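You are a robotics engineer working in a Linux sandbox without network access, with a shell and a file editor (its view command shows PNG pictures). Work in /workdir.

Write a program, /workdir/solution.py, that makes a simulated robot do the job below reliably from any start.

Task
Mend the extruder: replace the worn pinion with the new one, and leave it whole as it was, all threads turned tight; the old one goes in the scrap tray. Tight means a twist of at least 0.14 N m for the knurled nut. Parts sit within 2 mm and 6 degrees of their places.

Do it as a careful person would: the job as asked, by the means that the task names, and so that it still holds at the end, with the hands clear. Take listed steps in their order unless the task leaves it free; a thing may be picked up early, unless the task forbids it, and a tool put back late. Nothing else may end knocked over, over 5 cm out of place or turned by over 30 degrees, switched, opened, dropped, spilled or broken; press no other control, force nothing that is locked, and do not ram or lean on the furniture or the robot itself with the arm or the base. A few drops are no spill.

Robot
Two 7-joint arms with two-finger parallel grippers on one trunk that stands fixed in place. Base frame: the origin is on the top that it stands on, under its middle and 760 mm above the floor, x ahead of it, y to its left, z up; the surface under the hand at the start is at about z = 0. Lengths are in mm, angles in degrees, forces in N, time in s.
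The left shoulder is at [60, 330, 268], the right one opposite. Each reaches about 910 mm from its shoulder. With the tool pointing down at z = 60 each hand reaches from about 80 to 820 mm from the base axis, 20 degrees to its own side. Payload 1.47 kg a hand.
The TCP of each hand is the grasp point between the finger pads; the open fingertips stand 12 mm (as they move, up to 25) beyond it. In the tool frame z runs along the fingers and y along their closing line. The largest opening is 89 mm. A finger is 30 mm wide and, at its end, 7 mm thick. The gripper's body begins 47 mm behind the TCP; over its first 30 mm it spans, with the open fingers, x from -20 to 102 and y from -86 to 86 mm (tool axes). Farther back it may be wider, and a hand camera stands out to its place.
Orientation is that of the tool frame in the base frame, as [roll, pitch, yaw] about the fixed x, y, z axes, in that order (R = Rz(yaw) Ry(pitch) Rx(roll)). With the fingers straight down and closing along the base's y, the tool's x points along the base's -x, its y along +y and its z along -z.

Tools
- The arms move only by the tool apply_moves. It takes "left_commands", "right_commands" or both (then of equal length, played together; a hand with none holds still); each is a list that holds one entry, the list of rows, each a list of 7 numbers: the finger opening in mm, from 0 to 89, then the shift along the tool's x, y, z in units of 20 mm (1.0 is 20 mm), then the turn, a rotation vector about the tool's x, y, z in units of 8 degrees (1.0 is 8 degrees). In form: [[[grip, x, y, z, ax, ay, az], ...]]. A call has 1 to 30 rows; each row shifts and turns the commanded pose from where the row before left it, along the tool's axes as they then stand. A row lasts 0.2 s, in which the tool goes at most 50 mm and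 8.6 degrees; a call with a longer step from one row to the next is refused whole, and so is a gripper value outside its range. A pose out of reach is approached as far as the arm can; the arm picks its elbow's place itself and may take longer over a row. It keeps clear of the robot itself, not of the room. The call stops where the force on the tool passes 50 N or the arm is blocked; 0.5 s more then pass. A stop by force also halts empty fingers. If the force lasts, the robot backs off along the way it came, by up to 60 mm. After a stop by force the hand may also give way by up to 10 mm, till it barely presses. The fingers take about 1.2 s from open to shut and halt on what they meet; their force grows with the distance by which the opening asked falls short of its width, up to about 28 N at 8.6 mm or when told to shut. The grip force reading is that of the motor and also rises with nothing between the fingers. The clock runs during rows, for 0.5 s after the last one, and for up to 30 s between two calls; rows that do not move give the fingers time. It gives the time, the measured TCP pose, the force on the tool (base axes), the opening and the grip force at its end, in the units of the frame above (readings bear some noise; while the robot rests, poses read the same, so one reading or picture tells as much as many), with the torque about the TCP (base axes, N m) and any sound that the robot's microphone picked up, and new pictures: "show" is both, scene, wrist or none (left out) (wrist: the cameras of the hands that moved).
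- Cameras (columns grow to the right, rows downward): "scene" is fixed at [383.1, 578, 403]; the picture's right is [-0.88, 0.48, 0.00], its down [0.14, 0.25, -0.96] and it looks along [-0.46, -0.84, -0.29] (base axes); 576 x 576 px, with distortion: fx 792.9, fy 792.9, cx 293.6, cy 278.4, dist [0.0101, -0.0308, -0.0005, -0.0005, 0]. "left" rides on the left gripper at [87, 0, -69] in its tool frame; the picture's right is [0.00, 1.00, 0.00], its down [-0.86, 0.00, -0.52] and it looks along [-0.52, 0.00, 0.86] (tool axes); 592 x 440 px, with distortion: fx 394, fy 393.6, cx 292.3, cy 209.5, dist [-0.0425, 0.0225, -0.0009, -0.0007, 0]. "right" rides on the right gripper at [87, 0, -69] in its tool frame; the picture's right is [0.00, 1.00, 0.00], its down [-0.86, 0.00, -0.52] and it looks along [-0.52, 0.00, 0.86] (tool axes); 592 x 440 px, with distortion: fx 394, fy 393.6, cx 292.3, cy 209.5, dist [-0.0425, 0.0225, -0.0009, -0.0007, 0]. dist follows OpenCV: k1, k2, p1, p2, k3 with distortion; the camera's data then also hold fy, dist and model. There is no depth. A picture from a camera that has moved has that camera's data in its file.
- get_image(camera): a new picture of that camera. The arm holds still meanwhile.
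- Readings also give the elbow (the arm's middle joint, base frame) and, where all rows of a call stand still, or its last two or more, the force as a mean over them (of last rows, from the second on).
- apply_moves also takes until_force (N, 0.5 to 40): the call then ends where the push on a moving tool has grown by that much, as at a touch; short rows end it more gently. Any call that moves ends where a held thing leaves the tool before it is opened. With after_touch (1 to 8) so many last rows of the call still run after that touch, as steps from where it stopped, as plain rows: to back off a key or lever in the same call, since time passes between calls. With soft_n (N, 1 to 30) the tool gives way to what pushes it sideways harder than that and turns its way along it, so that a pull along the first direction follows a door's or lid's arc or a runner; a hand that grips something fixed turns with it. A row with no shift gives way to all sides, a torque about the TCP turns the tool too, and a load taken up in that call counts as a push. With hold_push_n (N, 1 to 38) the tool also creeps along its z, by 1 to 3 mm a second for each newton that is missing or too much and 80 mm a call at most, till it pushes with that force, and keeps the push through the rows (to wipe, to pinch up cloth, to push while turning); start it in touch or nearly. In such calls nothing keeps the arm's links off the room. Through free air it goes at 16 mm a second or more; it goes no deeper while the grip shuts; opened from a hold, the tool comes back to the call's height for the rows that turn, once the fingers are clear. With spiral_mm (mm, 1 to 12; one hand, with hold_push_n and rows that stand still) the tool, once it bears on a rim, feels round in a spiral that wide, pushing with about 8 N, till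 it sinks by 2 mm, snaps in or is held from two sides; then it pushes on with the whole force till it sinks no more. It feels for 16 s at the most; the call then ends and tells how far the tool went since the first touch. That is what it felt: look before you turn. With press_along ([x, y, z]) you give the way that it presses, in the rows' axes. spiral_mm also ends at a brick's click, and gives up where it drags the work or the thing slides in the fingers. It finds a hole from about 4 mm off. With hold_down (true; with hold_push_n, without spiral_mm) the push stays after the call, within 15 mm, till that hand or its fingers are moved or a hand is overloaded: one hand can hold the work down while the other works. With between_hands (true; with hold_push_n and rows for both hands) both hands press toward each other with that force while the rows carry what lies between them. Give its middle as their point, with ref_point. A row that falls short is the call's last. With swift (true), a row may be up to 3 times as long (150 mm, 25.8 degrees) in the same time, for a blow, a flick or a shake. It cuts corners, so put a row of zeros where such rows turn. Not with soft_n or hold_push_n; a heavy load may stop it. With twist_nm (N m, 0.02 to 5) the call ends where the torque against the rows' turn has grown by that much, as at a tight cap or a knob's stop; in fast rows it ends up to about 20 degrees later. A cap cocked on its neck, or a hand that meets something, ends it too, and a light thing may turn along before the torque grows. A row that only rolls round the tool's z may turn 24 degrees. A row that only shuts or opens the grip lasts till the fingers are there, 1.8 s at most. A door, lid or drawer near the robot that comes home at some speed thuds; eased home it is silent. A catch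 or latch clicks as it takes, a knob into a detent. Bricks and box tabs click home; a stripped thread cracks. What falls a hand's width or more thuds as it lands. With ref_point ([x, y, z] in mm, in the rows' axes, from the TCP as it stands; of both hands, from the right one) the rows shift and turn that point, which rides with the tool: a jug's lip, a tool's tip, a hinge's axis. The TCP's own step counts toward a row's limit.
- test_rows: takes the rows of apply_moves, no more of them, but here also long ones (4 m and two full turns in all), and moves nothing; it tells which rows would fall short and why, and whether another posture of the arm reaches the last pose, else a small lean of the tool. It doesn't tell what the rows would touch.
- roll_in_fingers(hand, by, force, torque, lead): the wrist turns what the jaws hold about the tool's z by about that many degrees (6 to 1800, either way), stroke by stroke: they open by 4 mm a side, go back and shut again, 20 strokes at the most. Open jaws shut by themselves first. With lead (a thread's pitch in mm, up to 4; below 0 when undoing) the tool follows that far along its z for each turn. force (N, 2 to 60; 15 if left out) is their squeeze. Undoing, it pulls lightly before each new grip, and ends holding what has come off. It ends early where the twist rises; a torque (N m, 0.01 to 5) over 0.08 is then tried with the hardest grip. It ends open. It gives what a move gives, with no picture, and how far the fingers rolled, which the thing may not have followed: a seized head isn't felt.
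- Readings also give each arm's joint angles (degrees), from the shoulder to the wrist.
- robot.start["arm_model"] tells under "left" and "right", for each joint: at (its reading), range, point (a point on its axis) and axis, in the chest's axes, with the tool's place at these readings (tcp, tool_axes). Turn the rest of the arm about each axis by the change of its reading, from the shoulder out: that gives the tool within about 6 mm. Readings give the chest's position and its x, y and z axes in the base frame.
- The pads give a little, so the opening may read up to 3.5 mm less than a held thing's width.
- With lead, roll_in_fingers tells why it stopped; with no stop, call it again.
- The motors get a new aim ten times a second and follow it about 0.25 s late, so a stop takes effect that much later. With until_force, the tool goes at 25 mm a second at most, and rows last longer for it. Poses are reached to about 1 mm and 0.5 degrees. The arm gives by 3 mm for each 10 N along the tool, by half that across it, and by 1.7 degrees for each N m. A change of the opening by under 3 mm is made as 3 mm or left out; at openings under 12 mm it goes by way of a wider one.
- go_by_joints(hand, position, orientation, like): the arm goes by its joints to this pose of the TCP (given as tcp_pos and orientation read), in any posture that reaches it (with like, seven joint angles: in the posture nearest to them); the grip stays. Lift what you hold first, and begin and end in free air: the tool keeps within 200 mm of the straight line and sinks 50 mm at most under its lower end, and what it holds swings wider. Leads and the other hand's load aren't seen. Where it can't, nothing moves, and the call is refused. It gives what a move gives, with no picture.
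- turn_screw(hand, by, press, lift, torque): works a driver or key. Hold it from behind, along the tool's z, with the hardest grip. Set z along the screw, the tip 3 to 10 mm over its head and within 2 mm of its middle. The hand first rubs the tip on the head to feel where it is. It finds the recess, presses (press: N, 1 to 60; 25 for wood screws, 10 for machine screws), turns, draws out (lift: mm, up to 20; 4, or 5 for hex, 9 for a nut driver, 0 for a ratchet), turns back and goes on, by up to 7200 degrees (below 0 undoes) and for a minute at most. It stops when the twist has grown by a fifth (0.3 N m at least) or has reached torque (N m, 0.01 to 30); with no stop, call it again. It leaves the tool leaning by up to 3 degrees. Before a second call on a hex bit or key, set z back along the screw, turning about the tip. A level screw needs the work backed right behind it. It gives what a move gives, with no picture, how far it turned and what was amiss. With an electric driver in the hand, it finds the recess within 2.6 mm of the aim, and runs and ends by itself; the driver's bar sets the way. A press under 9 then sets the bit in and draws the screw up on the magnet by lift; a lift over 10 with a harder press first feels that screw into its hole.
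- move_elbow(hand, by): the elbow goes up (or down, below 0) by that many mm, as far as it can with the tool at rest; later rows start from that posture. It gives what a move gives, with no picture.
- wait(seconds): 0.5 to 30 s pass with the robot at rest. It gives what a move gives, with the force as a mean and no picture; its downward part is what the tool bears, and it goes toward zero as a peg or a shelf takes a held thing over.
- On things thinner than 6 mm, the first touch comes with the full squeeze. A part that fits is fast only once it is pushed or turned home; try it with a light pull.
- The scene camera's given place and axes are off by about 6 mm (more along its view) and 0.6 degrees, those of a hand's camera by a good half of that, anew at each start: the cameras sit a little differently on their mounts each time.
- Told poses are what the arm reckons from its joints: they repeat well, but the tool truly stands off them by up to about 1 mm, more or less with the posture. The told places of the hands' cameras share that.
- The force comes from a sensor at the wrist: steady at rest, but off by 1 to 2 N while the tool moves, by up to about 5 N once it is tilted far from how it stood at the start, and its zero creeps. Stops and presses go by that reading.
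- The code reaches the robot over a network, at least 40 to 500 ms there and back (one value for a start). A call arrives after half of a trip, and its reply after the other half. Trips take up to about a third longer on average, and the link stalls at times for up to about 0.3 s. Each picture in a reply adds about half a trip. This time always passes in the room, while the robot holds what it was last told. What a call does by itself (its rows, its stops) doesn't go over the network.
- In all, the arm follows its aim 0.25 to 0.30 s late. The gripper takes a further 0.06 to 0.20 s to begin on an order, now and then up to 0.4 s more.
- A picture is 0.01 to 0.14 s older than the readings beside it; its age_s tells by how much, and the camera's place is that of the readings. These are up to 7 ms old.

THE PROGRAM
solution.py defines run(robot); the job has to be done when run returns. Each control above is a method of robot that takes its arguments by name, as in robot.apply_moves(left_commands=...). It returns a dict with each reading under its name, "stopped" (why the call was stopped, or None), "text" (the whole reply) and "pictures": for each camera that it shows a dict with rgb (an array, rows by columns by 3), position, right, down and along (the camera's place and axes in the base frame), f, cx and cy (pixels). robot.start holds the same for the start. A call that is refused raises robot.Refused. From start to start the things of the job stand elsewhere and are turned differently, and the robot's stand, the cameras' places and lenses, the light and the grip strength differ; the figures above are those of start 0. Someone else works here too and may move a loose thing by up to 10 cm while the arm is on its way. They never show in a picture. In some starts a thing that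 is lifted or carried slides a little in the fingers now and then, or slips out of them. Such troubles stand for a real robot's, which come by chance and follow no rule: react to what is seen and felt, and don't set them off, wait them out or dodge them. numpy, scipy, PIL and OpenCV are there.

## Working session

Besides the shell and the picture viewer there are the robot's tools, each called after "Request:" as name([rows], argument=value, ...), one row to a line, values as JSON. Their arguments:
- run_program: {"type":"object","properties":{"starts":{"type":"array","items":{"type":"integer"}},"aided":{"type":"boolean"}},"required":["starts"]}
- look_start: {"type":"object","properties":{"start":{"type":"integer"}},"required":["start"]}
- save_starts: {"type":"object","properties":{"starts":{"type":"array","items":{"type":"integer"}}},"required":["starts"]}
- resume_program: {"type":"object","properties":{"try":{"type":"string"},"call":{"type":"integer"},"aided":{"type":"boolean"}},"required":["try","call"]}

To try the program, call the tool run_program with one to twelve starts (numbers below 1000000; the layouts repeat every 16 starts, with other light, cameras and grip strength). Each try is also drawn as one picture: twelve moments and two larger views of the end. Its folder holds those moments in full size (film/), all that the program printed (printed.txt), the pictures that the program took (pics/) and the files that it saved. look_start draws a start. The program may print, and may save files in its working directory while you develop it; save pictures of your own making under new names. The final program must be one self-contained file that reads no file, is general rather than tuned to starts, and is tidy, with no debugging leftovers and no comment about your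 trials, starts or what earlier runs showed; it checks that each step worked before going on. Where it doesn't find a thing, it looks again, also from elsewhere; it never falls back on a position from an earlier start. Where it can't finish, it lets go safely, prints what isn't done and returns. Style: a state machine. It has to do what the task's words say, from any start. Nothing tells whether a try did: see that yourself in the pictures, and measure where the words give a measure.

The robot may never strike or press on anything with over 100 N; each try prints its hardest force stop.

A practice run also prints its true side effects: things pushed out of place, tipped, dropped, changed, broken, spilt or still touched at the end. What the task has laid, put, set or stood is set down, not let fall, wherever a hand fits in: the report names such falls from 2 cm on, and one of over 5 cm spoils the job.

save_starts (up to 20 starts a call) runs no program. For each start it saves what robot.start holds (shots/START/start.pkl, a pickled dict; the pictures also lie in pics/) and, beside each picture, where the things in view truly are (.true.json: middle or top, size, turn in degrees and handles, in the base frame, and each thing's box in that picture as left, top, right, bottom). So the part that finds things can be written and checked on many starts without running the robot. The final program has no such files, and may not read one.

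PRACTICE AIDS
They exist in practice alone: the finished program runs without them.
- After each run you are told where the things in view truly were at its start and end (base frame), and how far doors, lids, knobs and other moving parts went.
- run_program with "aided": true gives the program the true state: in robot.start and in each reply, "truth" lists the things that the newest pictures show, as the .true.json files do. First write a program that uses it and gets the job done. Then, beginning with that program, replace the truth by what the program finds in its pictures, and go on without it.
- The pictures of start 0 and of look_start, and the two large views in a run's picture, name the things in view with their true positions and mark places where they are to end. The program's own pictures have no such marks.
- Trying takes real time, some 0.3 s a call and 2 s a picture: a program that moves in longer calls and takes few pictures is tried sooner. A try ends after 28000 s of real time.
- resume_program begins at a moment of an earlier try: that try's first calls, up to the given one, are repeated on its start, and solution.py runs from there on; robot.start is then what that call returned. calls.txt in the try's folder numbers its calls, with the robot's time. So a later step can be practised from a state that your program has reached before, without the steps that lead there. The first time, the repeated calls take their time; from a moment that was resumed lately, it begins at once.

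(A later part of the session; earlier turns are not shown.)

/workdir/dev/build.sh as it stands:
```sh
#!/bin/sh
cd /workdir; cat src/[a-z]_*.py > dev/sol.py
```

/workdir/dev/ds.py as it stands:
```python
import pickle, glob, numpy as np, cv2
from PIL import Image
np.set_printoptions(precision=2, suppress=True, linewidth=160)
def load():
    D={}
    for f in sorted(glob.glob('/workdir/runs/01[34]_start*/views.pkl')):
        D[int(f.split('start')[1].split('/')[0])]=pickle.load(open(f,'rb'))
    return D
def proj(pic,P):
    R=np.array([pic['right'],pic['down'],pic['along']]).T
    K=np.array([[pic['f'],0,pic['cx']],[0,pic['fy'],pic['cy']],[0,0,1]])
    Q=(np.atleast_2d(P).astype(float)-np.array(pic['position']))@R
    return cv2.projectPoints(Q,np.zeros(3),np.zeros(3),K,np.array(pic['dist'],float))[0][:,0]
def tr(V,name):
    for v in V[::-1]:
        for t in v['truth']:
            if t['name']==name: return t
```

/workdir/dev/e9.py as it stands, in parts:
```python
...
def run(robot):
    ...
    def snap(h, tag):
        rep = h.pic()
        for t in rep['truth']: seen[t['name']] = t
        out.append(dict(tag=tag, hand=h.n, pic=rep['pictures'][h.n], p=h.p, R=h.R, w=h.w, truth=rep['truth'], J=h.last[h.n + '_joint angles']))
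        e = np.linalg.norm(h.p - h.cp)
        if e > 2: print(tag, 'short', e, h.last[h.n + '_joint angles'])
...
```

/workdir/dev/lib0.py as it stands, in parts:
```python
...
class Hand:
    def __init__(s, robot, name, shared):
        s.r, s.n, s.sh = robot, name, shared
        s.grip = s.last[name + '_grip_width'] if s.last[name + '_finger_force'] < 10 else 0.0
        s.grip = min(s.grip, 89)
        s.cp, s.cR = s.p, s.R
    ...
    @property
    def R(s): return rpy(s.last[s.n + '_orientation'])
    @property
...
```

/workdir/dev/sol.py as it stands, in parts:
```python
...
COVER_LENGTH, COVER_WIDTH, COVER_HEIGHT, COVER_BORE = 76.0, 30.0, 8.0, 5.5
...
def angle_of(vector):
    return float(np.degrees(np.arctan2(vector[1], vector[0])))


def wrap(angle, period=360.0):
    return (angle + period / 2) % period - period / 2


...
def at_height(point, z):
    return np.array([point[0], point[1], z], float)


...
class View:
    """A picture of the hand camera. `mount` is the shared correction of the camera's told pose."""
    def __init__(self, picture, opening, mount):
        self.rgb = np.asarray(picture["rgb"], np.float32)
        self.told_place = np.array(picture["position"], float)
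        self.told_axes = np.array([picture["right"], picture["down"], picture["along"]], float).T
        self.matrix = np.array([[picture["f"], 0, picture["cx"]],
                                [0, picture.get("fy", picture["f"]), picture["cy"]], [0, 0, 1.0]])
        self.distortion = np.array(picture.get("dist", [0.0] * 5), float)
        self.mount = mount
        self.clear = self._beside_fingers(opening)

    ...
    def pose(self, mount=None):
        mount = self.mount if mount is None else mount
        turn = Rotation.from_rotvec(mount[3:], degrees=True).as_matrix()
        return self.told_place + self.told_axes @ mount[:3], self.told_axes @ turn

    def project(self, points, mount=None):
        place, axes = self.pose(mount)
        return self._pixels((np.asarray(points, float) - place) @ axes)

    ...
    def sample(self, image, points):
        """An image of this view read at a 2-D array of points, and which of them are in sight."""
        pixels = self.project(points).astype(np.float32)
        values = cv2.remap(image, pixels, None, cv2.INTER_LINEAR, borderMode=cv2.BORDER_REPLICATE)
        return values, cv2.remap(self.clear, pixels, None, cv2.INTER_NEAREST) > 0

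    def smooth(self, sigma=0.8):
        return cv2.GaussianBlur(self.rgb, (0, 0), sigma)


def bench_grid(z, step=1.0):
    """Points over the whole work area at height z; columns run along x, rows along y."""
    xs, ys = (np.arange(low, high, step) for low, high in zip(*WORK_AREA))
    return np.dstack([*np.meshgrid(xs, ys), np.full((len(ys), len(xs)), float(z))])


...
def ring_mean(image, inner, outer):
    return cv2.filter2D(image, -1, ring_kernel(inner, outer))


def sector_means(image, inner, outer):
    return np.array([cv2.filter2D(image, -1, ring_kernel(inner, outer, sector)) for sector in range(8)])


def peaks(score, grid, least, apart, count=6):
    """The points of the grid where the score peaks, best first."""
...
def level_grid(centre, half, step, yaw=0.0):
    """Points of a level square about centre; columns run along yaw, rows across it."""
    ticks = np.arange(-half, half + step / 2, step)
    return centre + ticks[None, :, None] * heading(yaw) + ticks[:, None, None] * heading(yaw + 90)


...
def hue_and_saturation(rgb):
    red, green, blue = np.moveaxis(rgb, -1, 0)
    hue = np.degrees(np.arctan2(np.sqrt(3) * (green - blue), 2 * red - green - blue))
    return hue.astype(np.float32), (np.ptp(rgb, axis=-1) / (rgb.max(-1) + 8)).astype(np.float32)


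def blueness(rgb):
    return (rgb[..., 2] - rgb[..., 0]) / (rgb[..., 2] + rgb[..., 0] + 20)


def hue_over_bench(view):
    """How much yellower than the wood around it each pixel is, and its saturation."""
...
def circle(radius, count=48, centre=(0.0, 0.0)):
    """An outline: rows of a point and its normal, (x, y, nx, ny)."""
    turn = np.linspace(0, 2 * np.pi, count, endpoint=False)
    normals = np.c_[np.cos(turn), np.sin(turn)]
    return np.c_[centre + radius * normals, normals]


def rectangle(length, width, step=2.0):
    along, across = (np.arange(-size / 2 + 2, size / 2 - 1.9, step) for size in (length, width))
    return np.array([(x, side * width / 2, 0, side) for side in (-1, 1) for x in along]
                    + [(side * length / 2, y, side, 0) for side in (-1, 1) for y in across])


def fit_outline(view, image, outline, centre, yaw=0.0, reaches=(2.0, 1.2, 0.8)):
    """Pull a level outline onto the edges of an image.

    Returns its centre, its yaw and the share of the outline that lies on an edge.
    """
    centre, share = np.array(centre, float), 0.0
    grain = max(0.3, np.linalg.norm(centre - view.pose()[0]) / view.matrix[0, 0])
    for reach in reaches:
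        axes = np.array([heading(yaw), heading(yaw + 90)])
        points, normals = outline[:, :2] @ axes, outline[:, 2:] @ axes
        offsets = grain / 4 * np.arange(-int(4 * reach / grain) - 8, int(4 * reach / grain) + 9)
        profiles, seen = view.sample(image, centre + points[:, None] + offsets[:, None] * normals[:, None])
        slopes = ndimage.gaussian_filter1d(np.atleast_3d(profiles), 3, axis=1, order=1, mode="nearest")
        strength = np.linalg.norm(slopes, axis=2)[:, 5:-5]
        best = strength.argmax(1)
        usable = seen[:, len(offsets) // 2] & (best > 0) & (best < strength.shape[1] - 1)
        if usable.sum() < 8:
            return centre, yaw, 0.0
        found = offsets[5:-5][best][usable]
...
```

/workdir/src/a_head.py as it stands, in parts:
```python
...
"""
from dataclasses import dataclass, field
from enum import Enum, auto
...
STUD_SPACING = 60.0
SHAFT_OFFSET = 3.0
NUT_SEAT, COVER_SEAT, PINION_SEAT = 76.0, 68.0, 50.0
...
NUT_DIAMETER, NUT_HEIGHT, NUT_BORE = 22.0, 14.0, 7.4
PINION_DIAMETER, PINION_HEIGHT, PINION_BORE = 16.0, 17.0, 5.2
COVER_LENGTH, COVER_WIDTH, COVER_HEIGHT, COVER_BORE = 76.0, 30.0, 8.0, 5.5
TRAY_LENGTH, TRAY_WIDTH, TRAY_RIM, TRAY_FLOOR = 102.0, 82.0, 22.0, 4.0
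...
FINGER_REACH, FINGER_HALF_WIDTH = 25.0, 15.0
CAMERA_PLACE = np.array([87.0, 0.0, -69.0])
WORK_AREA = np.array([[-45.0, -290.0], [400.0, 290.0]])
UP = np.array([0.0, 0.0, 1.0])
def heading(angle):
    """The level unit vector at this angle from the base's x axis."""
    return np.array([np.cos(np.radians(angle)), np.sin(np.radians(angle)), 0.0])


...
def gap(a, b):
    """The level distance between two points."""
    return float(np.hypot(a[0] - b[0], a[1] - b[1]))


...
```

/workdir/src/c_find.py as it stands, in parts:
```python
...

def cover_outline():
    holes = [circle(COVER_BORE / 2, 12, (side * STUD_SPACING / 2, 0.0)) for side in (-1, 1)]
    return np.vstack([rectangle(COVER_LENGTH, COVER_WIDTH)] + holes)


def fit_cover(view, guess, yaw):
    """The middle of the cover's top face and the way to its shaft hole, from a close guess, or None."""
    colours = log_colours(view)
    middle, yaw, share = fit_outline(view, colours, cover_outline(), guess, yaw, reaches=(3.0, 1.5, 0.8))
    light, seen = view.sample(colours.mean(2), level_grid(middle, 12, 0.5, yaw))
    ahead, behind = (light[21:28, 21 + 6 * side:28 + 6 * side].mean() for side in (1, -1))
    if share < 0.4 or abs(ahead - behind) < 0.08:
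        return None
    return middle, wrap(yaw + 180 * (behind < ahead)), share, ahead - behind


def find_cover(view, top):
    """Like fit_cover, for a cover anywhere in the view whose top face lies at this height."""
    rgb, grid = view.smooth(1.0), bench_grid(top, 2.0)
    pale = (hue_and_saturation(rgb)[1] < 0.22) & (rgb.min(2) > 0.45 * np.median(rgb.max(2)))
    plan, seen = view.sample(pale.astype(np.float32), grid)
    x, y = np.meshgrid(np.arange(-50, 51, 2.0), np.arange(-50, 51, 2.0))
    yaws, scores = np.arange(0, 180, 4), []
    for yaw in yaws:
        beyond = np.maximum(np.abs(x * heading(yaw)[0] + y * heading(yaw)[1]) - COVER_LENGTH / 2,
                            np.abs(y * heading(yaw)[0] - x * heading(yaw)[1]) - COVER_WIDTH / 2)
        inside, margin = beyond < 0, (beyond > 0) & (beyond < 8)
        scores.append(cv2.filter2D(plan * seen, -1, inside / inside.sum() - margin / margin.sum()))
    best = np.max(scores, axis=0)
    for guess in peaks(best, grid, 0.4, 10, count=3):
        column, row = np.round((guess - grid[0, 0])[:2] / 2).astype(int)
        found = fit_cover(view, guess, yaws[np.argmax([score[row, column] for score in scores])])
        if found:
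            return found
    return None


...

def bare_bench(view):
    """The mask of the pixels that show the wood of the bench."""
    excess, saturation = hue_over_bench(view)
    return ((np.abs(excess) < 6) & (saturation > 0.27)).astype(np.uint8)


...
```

View /tmp/m.png

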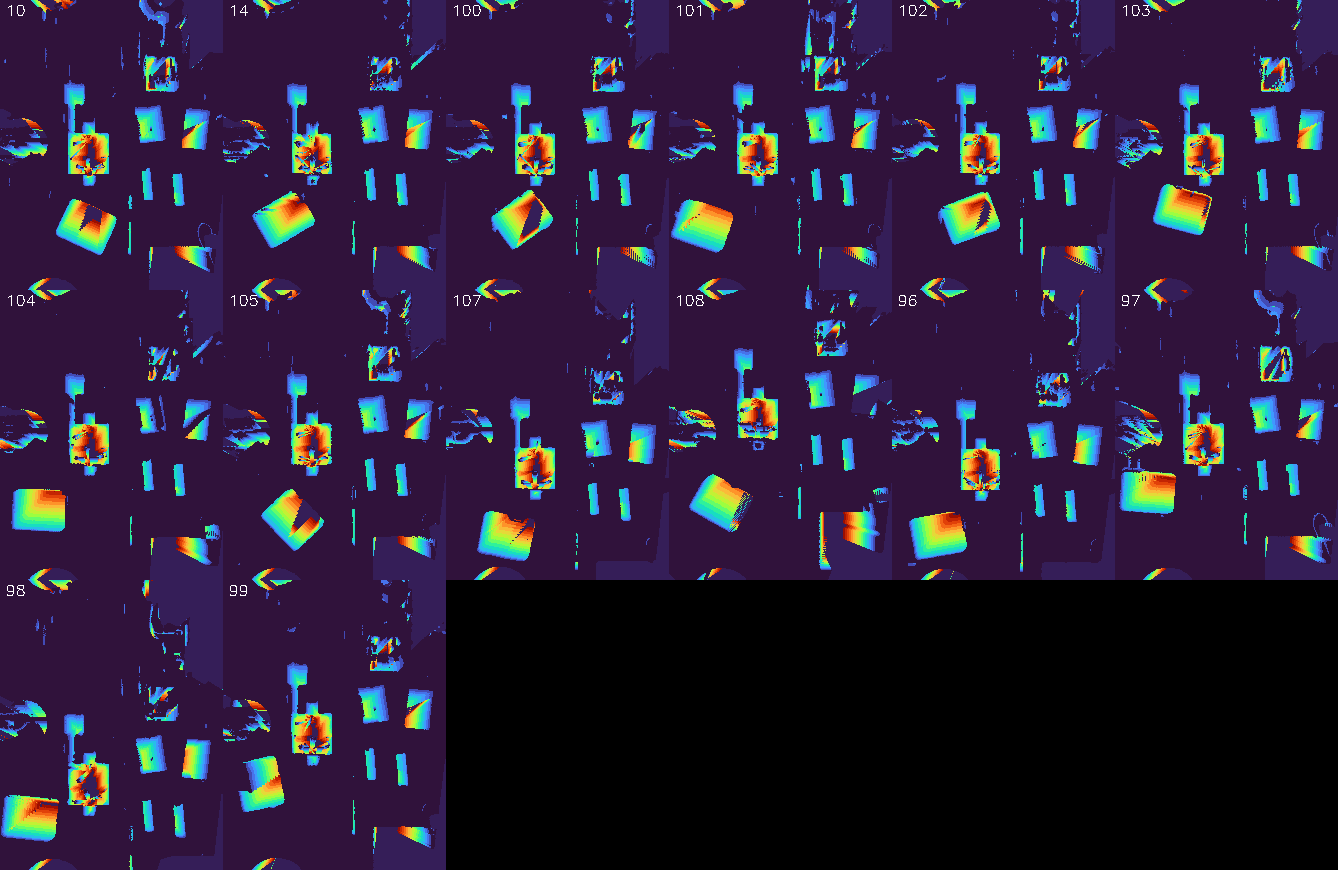

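```bash
cd /workdir; python3 - <<'E'
s=open('src/b_view.py').read()
s=s.replace('''def fit_outline(view, image, outline, centre, yaw=0.0, reaches=(2.0, 1.2, 0.8)):
    """Pull a level outline onto the edges of an image.
''','''def fit_outline(view, image, outline, centre, yaw=0.0, reaches=(2.0, 1.2, 0.8), wall=0.0):
    """Pull a level outline onto the edges of an image; walls that face the camera count by their foot.
''')
s=s.replace('''        offsets = grain / 4''','''        points[((view.pose()[0] - centre - points) * normals).sum(1) > 0, 2] -= wall
        offsets = grain / 4''')
open('src/b_view.py','w').write(s)
s=open('src/c_find.py').read()
a=s.index('def cover_outline'); b=s.index('def find_cover')
s=s[:a]+'''def fit_cover(view, guess, yaw):
    """The middle of the cover's top face and the way to its shaft hole, from a close guess, or None."""
    rgb = view.smooth(0.6)
    middle, yaw, share = fit_outline(view, rgb[..., 0] - rgb[..., 2], rectangle(COVER_LENGTH, COVER_WIDTH),
                                     guess, yaw, reaches=(3.5, 1.5, 0.8), wall=COVER_HEIGHT)
    light, _ = view.sample(np.log(rgb.mean(2) + 15), level_grid(middle, 12, 0.5, yaw))
    ahead, behind = (light[21:28, 21 + 6 * side:28 + 6 * side].mean() for side in (1, -1))
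    if share < 0.4 or abs(ahead - behind) < 0.08:
        return None
    return middle, wrap(yaw + 180 * (behind < ahead)), share, ahead - behind


'''+s[b:]
a=s.index('def bare_bench')
s=s[:a]+'''def bare_share(views, step):
    """For each cell of the work area, the share of the views that show bare wood there."""
    grid = bench_grid(3.0, step)
    votes, count = np.zeros(grid.shape[:2]), np.zeros(grid.shape[:2])
    for view in views:
        excess, saturation = hue_over_bench(view)
        bare, seen = view.sample(((np.abs(excess) < 5) & (saturation > 0.3)).astype(np.float32), grid)
        glare, _ = view.sample(((saturation < 0.35) & (view.rgb[..., 0] > 200)).astype(np.float32), grid)
        weight = seen * (1 - 0.8 * glare)
        votes += weight * bare
        count += weight
    return votes / np.maximum(count, 0.5)


'''
open('src/c_find.py','w').write(s)
E
dev/build.sh; cat > /tmp/a.py <<'E'
import sys,time,json,glob; sys.path.insert(0,'/workdir/dev')
from ds import *
from sol import *
D=load(); M=pickle.load(open('/workdir/dev/mounts.pkl','rb')); ims=[]
for s,V in D.items():
    mount,nuts=M[s]; views=[View(v['pic'],v['w'],mount) for v in V if v['hand']=='left']
    mid=at_height(nuts.mean(0),76); o=[]
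    for v,w in list(zip(V,views))[4:9]:
        r=fit_cover(w,mid,angle_of(nuts[1]-nuts[0]))
        o.append('%s(%.1f %.1f %.1f|%.2f)'%(v['tag'],*(r[0]-mid)[:2],r[1],r[2]) if r else '-')
    print(s,*o)
    t0=time.time(); H=bare_share(views[:9],2.0)
    im=cv2.applyColorMap((H*255).astype(np.uint8),cv2.COLORMAP_TURBO)[::-1,:,::-1].copy(); cv2.putText(im,str(s),(5,15),0,.5,(255,255,255)); ims.append(im)
print(time.time()-t0)
ims+=[ims[0]*0]*4
Image.fromarray(np.vstack([np.hstack(ims[i:i+6]) for i in (0,6)])).save('/tmp/m.png')
for f in sorted(glob.glob('runs/01[12]_start0/pics/*right.json'))+sorted(glob.glob('runs/009_start0/pics/*right.json')):
    d=json.load(open(f)); d['rgb']=np.array(Image.open(f[:-4]+'png').convert('RGB'))
    r=find_cover(View(d,30,np.zeros(6)),8)
    if r: print(f[5:8],f[-14:-11],np.array(d['position']).round(),r)
E
python3 /tmp/a.py
```

```text
10 c0(-0.2 -0.3 90.0|0.57) c1(-0.2 -3.1 89.8|0.86) c2(0.1 0.9 89.8|0.72) c3(0.2 0.1 89.7|0.61) c4(0.0 0.6 89.7|0.67)
14 c0(0.8 -1.7 89.9|0.50) c1(-0.1 -3.3 90.2|0.84) c2(-0.1 -1.3 90.2|0.61) c3(0.2 -0.3 90.2|0.64) c4(-0.1 0.7 90.1|0.65)
100 c0(0.1 -0.1 90.1|0.47) c1(-0.0 -3.3 90.0|0.82) c2(-0.0 -1.0 90.1|0.67) c3(0.1 0.0 89.9|0.58) c4(-0.3 0.5 89.9|0.63)
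101 c0(-0.0 -2.9 90.0|0.57) c1(-0.1 0.4 90.0|0.89) c2(0.1 -0.5 89.9|0.66) c3(0.2 0.3 89.9|0.66) c4(-0.1 0.1 90.0|0.67)
102 - c1(-0.1 0.3 89.8|0.81) c2(-0.1 -0.9 89.9|0.70) c3(0.1 0.1 89.8|0.64) c4(-0.0 0.4 89.8|0.65)
103 c0(-0.3 -0.5 90.5|0.64) c1(0.1 -2.7 90.0|0.86) c2(-0.2 -0.2 90.1|0.67) c3(-0.0 0.3 90.1|0.55) c4(-0.0 0.5 90.0|0.65)
104 c0(1.0 -1.9 90.1|0.59) c1(-0.1 1.6 89.7|0.69) c2(0.3 -0.3 89.3|0.55) c3(0.4 0.4 89.8|0.60) c4(0.1 1.5 89.5|0.60)
105 c0(-0.1 -1.6 90.5|0.55) c1(0.0 0.4 90.0|0.87) c2(0.1 -0.4 90.0|0.65) c3(0.0 -0.0 90.1|0.59) c4(-0.0 0.6 90.0|0.66)
107 c0(-0.1 -1.1 90.5|0.52) c1(0.0 0.0 90.1|0.79) c2(0.3 1.0 90.2|0.63) c3(0.1 0.1 90.3|0.62) c4(-0.1 1.3 90.1|0.65)
108 c0(-0.3 -1.1 90.0|0.54) c1(-0.0 1.5 89.7|0.72) c2(0.5 -0.8 89.6|0.63) c3(0.4 0.1 89.7|0.53) c4(0.3 1.4 89.7|0.59)
96 c0(0.0 -1.0 89.9|0.56) c1(0.0 0.4 89.8|0.81) c2(-0.1 -0.9 89.8|0.70) c3(-0.1 0.2 89.7|0.67) c4(-0.1 0.5 89.7|0.66)
97 c0(-0.0 -0.7 90.1|0.64) c1(0.0 0.5 89.9|0.85) c2(0.1 -0.4 89.8|0.69) c3(0.2 0.1 89.9|0.62) c4(-0.2 0.9 89.9|0.69)
98 c0(-0.2 -0.5 90.4|0.68) c1(0.0 -0.2 90.1|0.80) c2(0.1 0.3 90.0|0.66) c3(0.3 0.2 90.1|0.64) c4(-0.1 0.3 90.0|0.81)
99 - c1(-0.1 -1.6 90.1|0.75) c2(-0.1 0.1 90.2|0.63) c3(0.1 -0.0 90.1|0.59) c4(-0.1 0.4 90.1|0.66)
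0.4696009159088135
011 205 [239. -71. 146.] (array([97.48, 34.6 ,  8.  ]), np.float64(-91.0609822513627), 0.4117647058823529, np.float32(0.14428377))
012 390 [  70. -106.  178.] (array([ 185.75, -104.32,    8.  ]), np.float64(-1.2850798806818489), 0.5, np.float32(-0.6748705))
```

View /tmp/m.png

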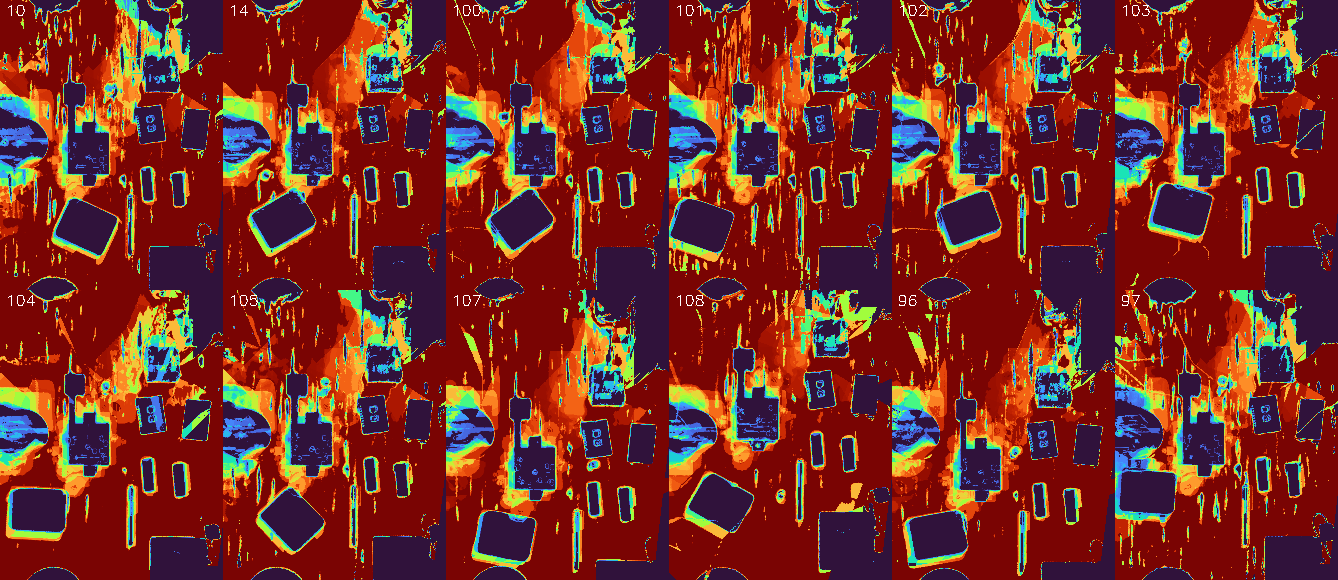

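```bash
cd /workdir; cat > src/c_find.py <<'E'
# ---------------------------------------------------------------------------------------------
# Finding things
# ---------------------------------------------------------------------------------------------

def ring_colour(view, centre, radius):
    """The median colour on a level circle."""
    colours, _ = view.sample(view.rgb, centre + np.pad(circle(radius)[None, :, :2], ((0, 0), (0, 0), (0, 1))))
    return np.median(colours[0], axis=0)


def log_colours(view):
    return np.log(view.smooth(0.6) + 15)


def find_nuts(view, top):
    """The bores of all blue nuts in a view, taking their top faces to lie at this height."""
    blue, grid = blueness(view.smooth(0.6)), bench_grid(top)
    plan, seen = view.sample(blue, grid)
    plan = np.clip(plan, -0.1, 0.3) * seen
    collar = np.sort(sector_means(plan, 5, 8.5), axis=0)[2]
    bores = []
    for guess in peaks(np.minimum(collar, collar - ring_mean(plan, 0, 2.5)), grid, 0.1, 12):
        _, green, blue_part = ring_colour(view, guess, 6.5)
        bore, _, share = fit_outline(view, blue, circle(NUT_BORE / 2), guess)
        if share > 0.55 and green < 0.85 * blue_part:
            bores.append(bore)
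    return bores


def find_nut_pair(view):
    """The two nuts on the extruder, ordered along the base's y, or None."""
    for pair in combinations(find_nuts(view, NUT_SEAT + NUT_HEIGHT), 2):
        if abs(gap(*pair) - STUD_SPACING) < 5:
            return sorted(pair, key=lambda bore: bore[1])
    return None


def calibrate(views, mount):
    """Correct the camera's mount from views of both nuts; returns their tops, or None."""
    pairs = [(view, pair) for view in views if (pair := find_nut_pair(view))]
    if len(pairs) < 4:
        return None
    pixels = [view.project(pair) for view, pair in pairs]

    def misfits(unknowns):
        nuts = unknowns[6:].reshape(2, 3)
        seen = [(view.project(nuts, unknowns[:6]) - pixel).ravel() for (view, _), pixel in zip(pairs, pixels)]
        priors = [unknowns[:6] / (3, 3, 6, 0.4, 0.4, 0.4), nuts[:, 2] - NUT_SEAT - NUT_HEIGHT]
        return np.concatenate(seen + priors)

    guess = np.r_[mount, np.median([pair for _, pair in pairs], axis=0).ravel()]
    result = least_squares(misfits, guess, loss="soft_l1")
    if np.median(np.abs(result.fun[:-8])) > 1.0:
        return None
    mount[:] = result.x[:6]
    return result.x[6:].reshape(2, 3)


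def brassiness(view):
    excess, saturation = hue_over_bench(view)
    return np.clip(excess / 12, 0, 1) * ((saturation > 0.25) & (excess < 40))


def steeliness(view):
    """How far each pixel is from the strong warm colours of the bench, the tray and the red plate."""
    rgb = view.smooth(1.0)
    warmth = (rgb[..., 0] - rgb[..., 2]) / (rgb[..., 0] + 30)
    return np.clip((0.35 - np.abs(warmth)) / 0.2, 0, 1)


def find_spots(views, feature, z, radius=PINION_DIAMETER / 2):
    """Places at height z where the views agree on a lone spot of this feature, best first."""
    grid = bench_grid(z)
    total, count = np.zeros(grid.shape[:2], np.float32), np.zeros(grid.shape[:2], np.float32)
    for view in views:
        plan, seen = view.sample(feature(view).astype(np.float32), grid)
        seen = cv2.erode(seen.astype(np.uint8), np.ones((15, 15)))
        around = sector_means(plan, radius + 5, radius + 10).max(0)
        total += seen * np.maximum(ring_mean(plan, 0, radius - 1) - around, 0)
        count += seen
    return peaks(total / (count + 0.7), grid, 0.1, 20)


def find_upright_pinion(view, near, top, within=14.0):
    """The middle of the top face of an upright brass pinion near this place, or None."""
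    colours, grid = log_colours(view), level_grid(at_height(near, top), within + 7, 0.5)
    light, seen = view.sample(colours[..., :2].mean(2), grid)
    score = (sector_means(light, 8, 12).min(0) - ring_mean(light, 0, 4)) * seen
    for guess in peaks(score, grid, 0.25, 12, count=2):
        face = ring_colour(view, guess, 5.2)
        hue, saturation = hue_and_saturation(face)
        if not (27 < hue < 65 and saturation > 0.3 or face[:2].min() > 230):
            continue
        bore, _, bore_share = fit_outline(view, colours, circle(PINION_BORE / 2), guess, reaches=(1.2, 0.8))
        rim, _, rim_share = fit_outline(view, colours, circle(PINION_DIAMETER / 2), bore, reaches=(1.0, 0.7))
        if bore_share + rim_share > 1.1:
            return rim if rim_share > 0.5 else bore
    return None


def way_to_teeth(views, middle):
    """The way that a lying pinion's toothed end points: teeth show as fine stripes along its axis."""
    ticks = np.arange(-12, 12.1, 0.25)
    spot = ticks[None, :] + 1j * ticks[:, None]
    grain, square = np.zeros(spot.shape, complex), 0j
    for view in views:
        light, _ = view.sample(np.log(view.rgb[..., 1] + 15), level_grid(middle + 6 * UP, 12, 0.25))
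        fine = cv2.GaussianBlur(light, (0, 0), 1.0) - cv2.GaussianBlur(light, (0, 0), 3.0)
        slope = np.gradient(fine, axis=1) + 1j * np.gradient(fine, axis=0)
        grain += slope ** 2 / (np.abs(slope) + 1e-3)
        square += (slope ** 4 / (np.abs(slope) ** 3 + 1e-9))[np.abs(spot) < 7].sum()

    def stripes(way):
        turn = np.exp(-1j * np.radians(way))
        band = ((spot * turn).real > 4) & ((spot * turn).real < 8) & (np.abs((spot * turn).imag) < 5)
        return -(grain[band] * turn ** 2).real.mean()

    return float(wrap(max(np.degrees(np.angle(square)) / 4 + 90 * np.arange(4), key=stripes)))


def find_shaft_hole(view, middle):
    """The cover's shaft hole near the middle of its top face, or None."""
    colours, grid = log_colours(view), level_grid(middle, 12, 0.5)
    light, seen = view.sample(colours.mean(2), grid)
    score = (sector_means(light, 8, 11).min(0) - ring_mean(light, 0, 5)) * seen
    for guess in peaks(score, grid, 0.1, 12, count=1):
        hole, _, share = fit_outline(view, colours, circle(COVER_BORE / 2), guess, reaches=(1.0, 0.7))
        return hole if share > 0.5 else guess
    return None


def fit_cover(view, guess, yaw):
    """The middle of the cover's top face and the way to its shaft hole, from a close guess, or None."""
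    rgb = view.smooth(0.6)
    middle, yaw, share = fit_outline(view, rgb[..., 0] - rgb[..., 2], rectangle(COVER_LENGTH, COVER_WIDTH),
                                     guess, yaw, reaches=(3.5, 1.5, 0.8), wall=COVER_HEIGHT)
    hole = find_shaft_hole(view, middle) if share > 0.3 else None
    if hole is None:
        return None
    if (hole - middle) @ heading(yaw) < 0:
        yaw += 180
    by_hole = hole - SHAFT_OFFSET * heading(yaw)
    return (by_hole, float(wrap(yaw))) if gap(by_hole, middle) < 2.0 else None


def find_cover(view, top):
    """Like fit_cover, for a cover anywhere in the view whose top face lies at this height."""
    rgb, grid = view.smooth(1.0), bench_grid(top, 2.0)
    pale = (hue_and_saturation(rgb)[1] < 0.22) & (rgb.min(2) > 0.45 * np.median(rgb.max(2)))
    plan, seen = view.sample(pale.astype(np.float32), grid)
    offsets, yaws, scores = level_grid(np.zeros(3), 50, 2.0), np.arange(0, 180, 4), []
    for yaw in yaws:
        beyond = beyond_rectangle(offsets, yaw, COVER_LENGTH, COVER_WIDTH)
        inside, margin = beyond < 0, (beyond > 0) & (beyond < 8)
        scores.append(cv2.filter2D(plan * seen, -1, inside / inside.sum() - margin / margin.sum()))
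    for guess in peaks(np.max(scores, axis=0), grid, 0.4, 10, count=3):
        column, row = np.round((guess - grid[0, 0])[:2] / 2).astype(int)
        found = fit_cover(view, guess, yaws[np.argmax([score[row, column] for score in scores])])
        if found:
            return found
    return None


def tray_yellow(view):
    hue, saturation = hue_and_saturation(view.smooth(1.0))
    return ((hue > 41) & (hue < 66) & (saturation > 0.4)).astype(np.uint8)


def find_tray(view):
    """The middle and yaw of the yellow tray if the view shows all of it, else None."""
    grid = bench_grid(TRAY_RIM - 4)
    plan, seen = view.sample(tray_yellow(view), grid)
    plan = cv2.morphologyEx(plan * seen, cv2.MORPH_CLOSE, np.ones((5, 5)))
    for contour in cv2.findContours(plan, cv2.RETR_EXTERNAL, cv2.CHAIN_APPROX_NONE)[0]:
        (column, row), sides, turn = cv2.minAreaRect(contour)
        filled = cv2.contourArea(cv2.convexHull(contour)) / (sides[0] * sides[1] + 1)
        if abs(max(sides) - TRAY_LENGTH) < 7 and abs(min(sides) - TRAY_WIDTH - 1) < 6 and filled > 0.85:
            return at_height(grid[0, 0] + (column, row, 0), 0.0), turn + 90 * (sides[1] > sides[0])
    return None


def bare_share(views, grid):
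    """For each point of a grid on the bench, the share of the views that show bare wood there."""
    votes, count = np.zeros(grid.shape[:2]), np.zeros(grid.shape[:2])
    for view in views:
        excess, saturation = hue_over_bench(view)
        bare, seen = view.sample(((excess > -9) & (excess < 5.5) & (saturation > 0.3)).astype(np.float32), grid)
        glare, _ = view.sample(((saturation < 0.35) & (view.rgb[..., 0] > 200)).astype(np.float32), grid)
        weight = seen * (1 - 0.8 * glare)
        votes += weight * bare
        count += weight
    return votes / np.maximum(count, 0.5)


E
python3 - <<'E'
s=open('/workdir/src/a_head.py').read()
s+='''def beyond_rectangle(offsets, yaw, length, width):
    """How far these offsets from a level rectangle's middle lie outside it (below 0: inside)."""
    return np.maximum(np.abs(offsets @ heading(yaw)) - length / 2, np.abs(offsets @ heading(yaw + 90)) - width / 2)


'''
open('/workdir/src/a_head.py','w').write(s)
E
cat > src/d_hand.py <<'E'
# ---------------------------------------------------------------------------------------------
# The hand
# ---------------------------------------------------------------------------------------------

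class Trouble(Exception):
    """A step did not work out."""


class Slipped(Trouble):
    """What the hand carried has left the fingers."""


@dataclass
class Pose:
    """A tool pose. The camera's side faces yaw; with tilt the fingers point toward that side."""
    place: np.ndarray
    yaw: float
    tilt: float = 0.0

    @property
    def axes(self):
        return Rotation.from_euler("ZXY", [self.yaw, 180, self.tilt], degrees=True).as_matrix()

    @classmethod
    def putting(cls, tool_point, target, yaw, tilt=0.0):
        """The pose that brings a point of the tool frame to a target, with the wrist's roll in range."""
        pose = cls(np.zeros(3), yaw, tilt)
        pose.place = target - pose.axes @ tool_point
        pose.yaw = pose.bearing + wrap(yaw - pose.bearing)
        return pose

    @property
    def bearing(self):
        return angle_of(self.place - LEFT_SHOULDER)

    def shifted(self, shift):
        return Pose(self.place + shift, self.yaw, self.tilt)

    def backed(self, distance):
        return self.shifted(-distance * self.axes[:, 2])

    def toward(self, other, share):
        return Pose(self.place + share * (other.place - self.place), self.yaw + share * (other.yaw - self.yaw),
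                    self.tilt + share * (other.tilt - self.tilt))

    def steps_to(self, other, step, turn):
        """Evenly spaced poses after this one up to the other."""
        count = int(np.ceil(max(np.linalg.norm(other.place - self.place) / step, 1e-3,
                                np.hypot(other.yaw - self.yaw, other.tilt - self.tilt) / turn)))
        return [self.toward(other, (index + 1) / count) for index in range(count)]


class Hand:
    """The left hand. Every move starts from the measured pose."""

    def __init__(self, robot):
        self.robot = robot
        self.reading = robot.start
        self.mount = np.zeros(6)
        self.opening = 89.0
        self.load = None
        self._yaw = 0.0

    def read(self, name):
        return np.array(self.reading["left_" + name], float)

    @property
    def axes(self):
        return Rotation.from_euler("xyz", self.read("orientation"), degrees=True).as_matrix()

    @property
    def pose(self):
        axes = self.axes
        self._yaw += wrap(angle_of(axes[:, 1]) + 90 - self._yaw)
        return Pose(self.read("tcp_pos"), self._yaw, float(np.degrees(np.arctan2(axes[2, 0], -axes[2, 2]))))

    @property
    def width(self):
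        return float(self.read("grip_width"))

    def to_tool(self, point):
        return (point - self.read("tcp_pos")) @ self.axes

    def from_tool(self, point):
        return self.read("tcp_pos") + self.axes @ point

    def view(self):
        return View(self.robot.get_image(camera="left")["pictures"]["left"], self.width, self.mount)

    def play(self, rows, **options):
        """Run rows of motion; returns why they were stopped, or None."""
        for first in range(0, len(rows), 30):
            commands = [[[float(value) for value in row] for row in rows[first:first + 30]]]
            self.reading = self.robot.apply_moves(left_commands=commands, **options)
            stopped = self.reading["stopped"]
            if self.load is not None and self.opening == 0 and self.width < self.load.width - 5:
                raise Slipped(f"the {self.load.name} slipped out of the fingers")
            if stopped:
                return stopped
        return None

    def still(self, count=1, opening=None):
        return [[self.opening if opening is None else opening, 0, 0, 0, 0, 0, 0]] * count

    def spin(self, angle, step=22.5, opening=None):
        """Rows that turn the upright tool counter-clockwise as seen from above."""
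        count = int(np.ceil(abs(angle) / step))
        return [[self.opening if opening is None else opening, 0, 0, 0, 0, 0, -angle / count / 8]] * count

    def rows_through(self, poses, step, turn, opening=None):
        last, axes, rows = self.pose, self.axes, []
        for goal in poses:
            for pose in last.steps_to(goal, step, turn):
                shift = (pose.place - last.place) @ axes
                twist = Rotation.from_matrix(axes.T @ pose.axes).as_rotvec(degrees=True)
                rows.append([self.opening if opening is None else opening, *shift / 20, *twist / 8])
                last, axes = pose, pose.axes
        return rows

    def reaches(self, poses, opening=None):
        """Whether the arm can pass through these poses, clear of the robot itself."""
        rows = [[float(value) for value in row] for row in self.rows_through(poses, 150, 30, opening)]
        try:
            return "left hand would fall short" not in self.robot.test_rows(left_commands=[rows])
        except self.robot.Refused:
            return False

    def move(self, *poses, step=35.0, tolerance=1.5):
        """Go through poses in free air and correct what is missing at the last one."""
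        rows = self.rows_through(poses, step, 7.5)
        for _ in range(3):
            stopped = self.play(rows + self.still())
            self._yaw = poses[-1].yaw
            if stopped:
                raise Trouble(f"the hand was stopped on its way: {stopped}")
            now, goal = self.pose, poses[-1]
            miss = np.linalg.norm(now.place - goal.place)
            if miss < tolerance and np.hypot(now.yaw - goal.yaw, now.tilt - goal.tilt) < 1.0:
                return
            rows = self.rows_through([goal], step, 7.5)
        if miss > 4:
            raise Trouble("the arm does not reach a pose")

    def feel(self, pose, force=3.0, step=1.5):
        """Go slowly to a pose; returns whether the hand touched something first."""
        return bool(self.play(self.rows_through([pose], step, 7.5), until_force=force))

    def open(self, opening):
        self.load, self.opening = None, float(opening)
        if abs(self.width - opening) > 1.5:
            self.play(self.still())

    def grip(self, part):
        """Shut the fingers; returns whether something of the part's width lies between them."""
        self.opening = 0.0
        self.play(self.still())
        if part.width - 2.5 < self.width < part.width + part.slack:
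            self.load = part
        return self.load is part

    def swing(self, side, pose, joints):
        """Take either arm by its joints to a pose, in the posture nearest to these joint angles."""
        orientation = Rotation.from_matrix(pose.axes).as_euler("xyz", degrees=True).tolist()
        self.reading = self.robot.go_by_joints(hand=side, position=pose.place.tolist(),
                                               orientation=orientation, like=list(joints))
        if side == "left":
            self._yaw = pose.yaw


E
cat > src/e_room.py <<'E'
# ---------------------------------------------------------------------------------------------
# The bench
# ---------------------------------------------------------------------------------------------

@dataclass(eq=False)
class Part:
    """A loose part. `place` is the middle of its underside; `yaw` is the way that its long side points."""
    name: str
    length: float
    width: float
    height: float
    grip_depth: float
    play: float
    slack: float = 2.0
    place: np.ndarray = None
    yaw: float = 0.0
    lying: bool = False
    fitted: bool = True
    hold: np.ndarray = None

    @property
    def opening(self):
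        return self.width + 2 * self.play

    @property
    def top(self):
        return self.place + self.height * UP


def hand_points(opening, load):
    """Points on the outside of the hand and of what it holds, in the tool frame."""
    points = [(x, side * (opening / 2 + out), z) for side in (-1, 1) for x in (-15, -7, 0, 7, 15)
              for out, z in ((1, 25), (7, 25), (10, 10), (14, -10), (22, -30))]
    points += [(x, y * (opening / 2 + 42), z) for x in (-20, 10, 40, 70, 102)
               for y in (-1, -0.5, 0, 0.5, 1) for z in (-47, -77)]
    points += [(*(radius * heading(turn))[:2], z) for turn in range(0, 360, 30)
               for radius, z in ((42, -90), (48, -130), (52, -180), (65, -240))]
    if load is not None:
        points += [(x * load.length / 2, y * load.width / 2, FINGER_REACH - load.grip_depth + load.height)
                   for x in np.linspace(-1, 1, 7) for y in (-1, 0, 1)]
    return np.array(points)


class Bench:
    """A map of what stands on the bench and how high it may be."""
    STEP = 2.0

    def __init__(self, parts):
        self.grid = bench_grid(3.0, self.STEP)
        self.clutter = np.zeros(self.grid.shape[:2], bool)
        self.parts = parts
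        self.extruder = None
        self.tray = None

    def beyond(self, middle, yaw, length, width):
        return beyond_rectangle(self.grid - middle, yaw, length, width)

    def learn(self, views):
        """Take the clutter from views; the tray and the loose parts are tracked by themselves."""
        clutter = bare_share(views, self.grid) < 0.5
        if self.tray:
            clutter &= self.beyond(*self.tray, TRAY_LENGTH, TRAY_WIDTH) > 5
        for part in self.loose():
            clutter &= self.beyond(part.place, part.yaw, part.length, part.width) > 5
        self.clutter = ndimage.binary_opening(clutter, np.ones((3, 3)))

    def loose(self, but=None):
        return [part for part in self.parts if part is not but and not part.fitted and part.place is not None]

    def heights(self, but=None):
        """Likely heights: a thing is taken to be the taller the wider it is."""
        depth = ndimage.distance_transform_edt(ndimage.binary_closing(self.clutter, np.ones((3, 3)))) * self.STEP
        heights = np.minimum(np.where(depth > 0, 4 + 3 * depth, 0), 85)
        if self.extruder:
            heights[self.beyond(*self.extruder, 84, 72) < 0] = 66
            heights[self.beyond(*self.extruder, 84, 32) < 0] = NUT_SEAT + NUT_HEIGHT
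        if self.tray:
            beyond = self.beyond(*self.tray, TRAY_LENGTH, TRAY_WIDTH)
            heights[beyond < 0] = TRAY_RIM
            heights[beyond < -5] = TRAY_FLOOR - 1
        for part in self.loose(but):
            inside = self.beyond(part.place, part.yaw, part.length, part.width) < 1
            heights[inside] = np.maximum(heights[inside], part.top[2])
        return ndimage.maximum_filter(heights, 3)

    def at(self, image, points):
        """The values of a map under these points."""
        cells = np.round((points - self.grid[0, 0])[..., :2] / self.STEP).astype(int)
        return image[np.clip(cells[..., 1], 0, image.shape[0] - 1), np.clip(cells[..., 0], 0, image.shape[1] - 1)]

    def intrusion(self, heights, pose, points, margin=0.0):
        """How deep the points of a hand at this pose would reach into things, summed up."""
        points = pose.place + points @ pose.axes.T
        return float(np.maximum(self.at(heights, points) + margin - points[:, 2], 0).sum())

    def free_spots(self, part, roomy=0.0):
        """Bare places where the upright hand can set this part down, best first."""
        taken = self.heights(but=part) > 0
        for other in self.loose(but=part):
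            taken |= self.beyond(other.place, other.yaw, other.length, other.width) < 10
        room = ndimage.distance_transform_edt(np.pad(~taken, 1))[1:-1, 1:-1] * self.STEP
        away = [np.linalg.norm((self.grid - point)[..., :2], axis=2)
                for point in (LEFT_SHOULDER, RIGHT_SHOULDER, np.zeros(3), self.extruder[0])]
        handy = (away[0] > 240) & (away[1] > 220) & (away[2] > 150) & (room > part.opening / 2 + 8)
        score = np.minimum(room, part.length / 2 + 25 + roomy) - 0.08 * away[3]
        return [at_height(spot, 0.0) for spot in peaks(np.where(handy, score, -50), self.grid, -20, 8, count=12)]


E
sed -i 's/^WORK_AREA = /LEFT_SHOULDER, RIGHT_SHOULDER = np.array([60.0, 330.0, 268.0]), np.array([60.0, -330.0, 268.0])\nWORK_AREA = /; s/^from dataclasses import dataclass, field/from dataclasses import dataclass/' src/a_head.py; grep -n "leaves\|slip" -r runs/*/printed.txt | head -5
```

```text
(no output)
```

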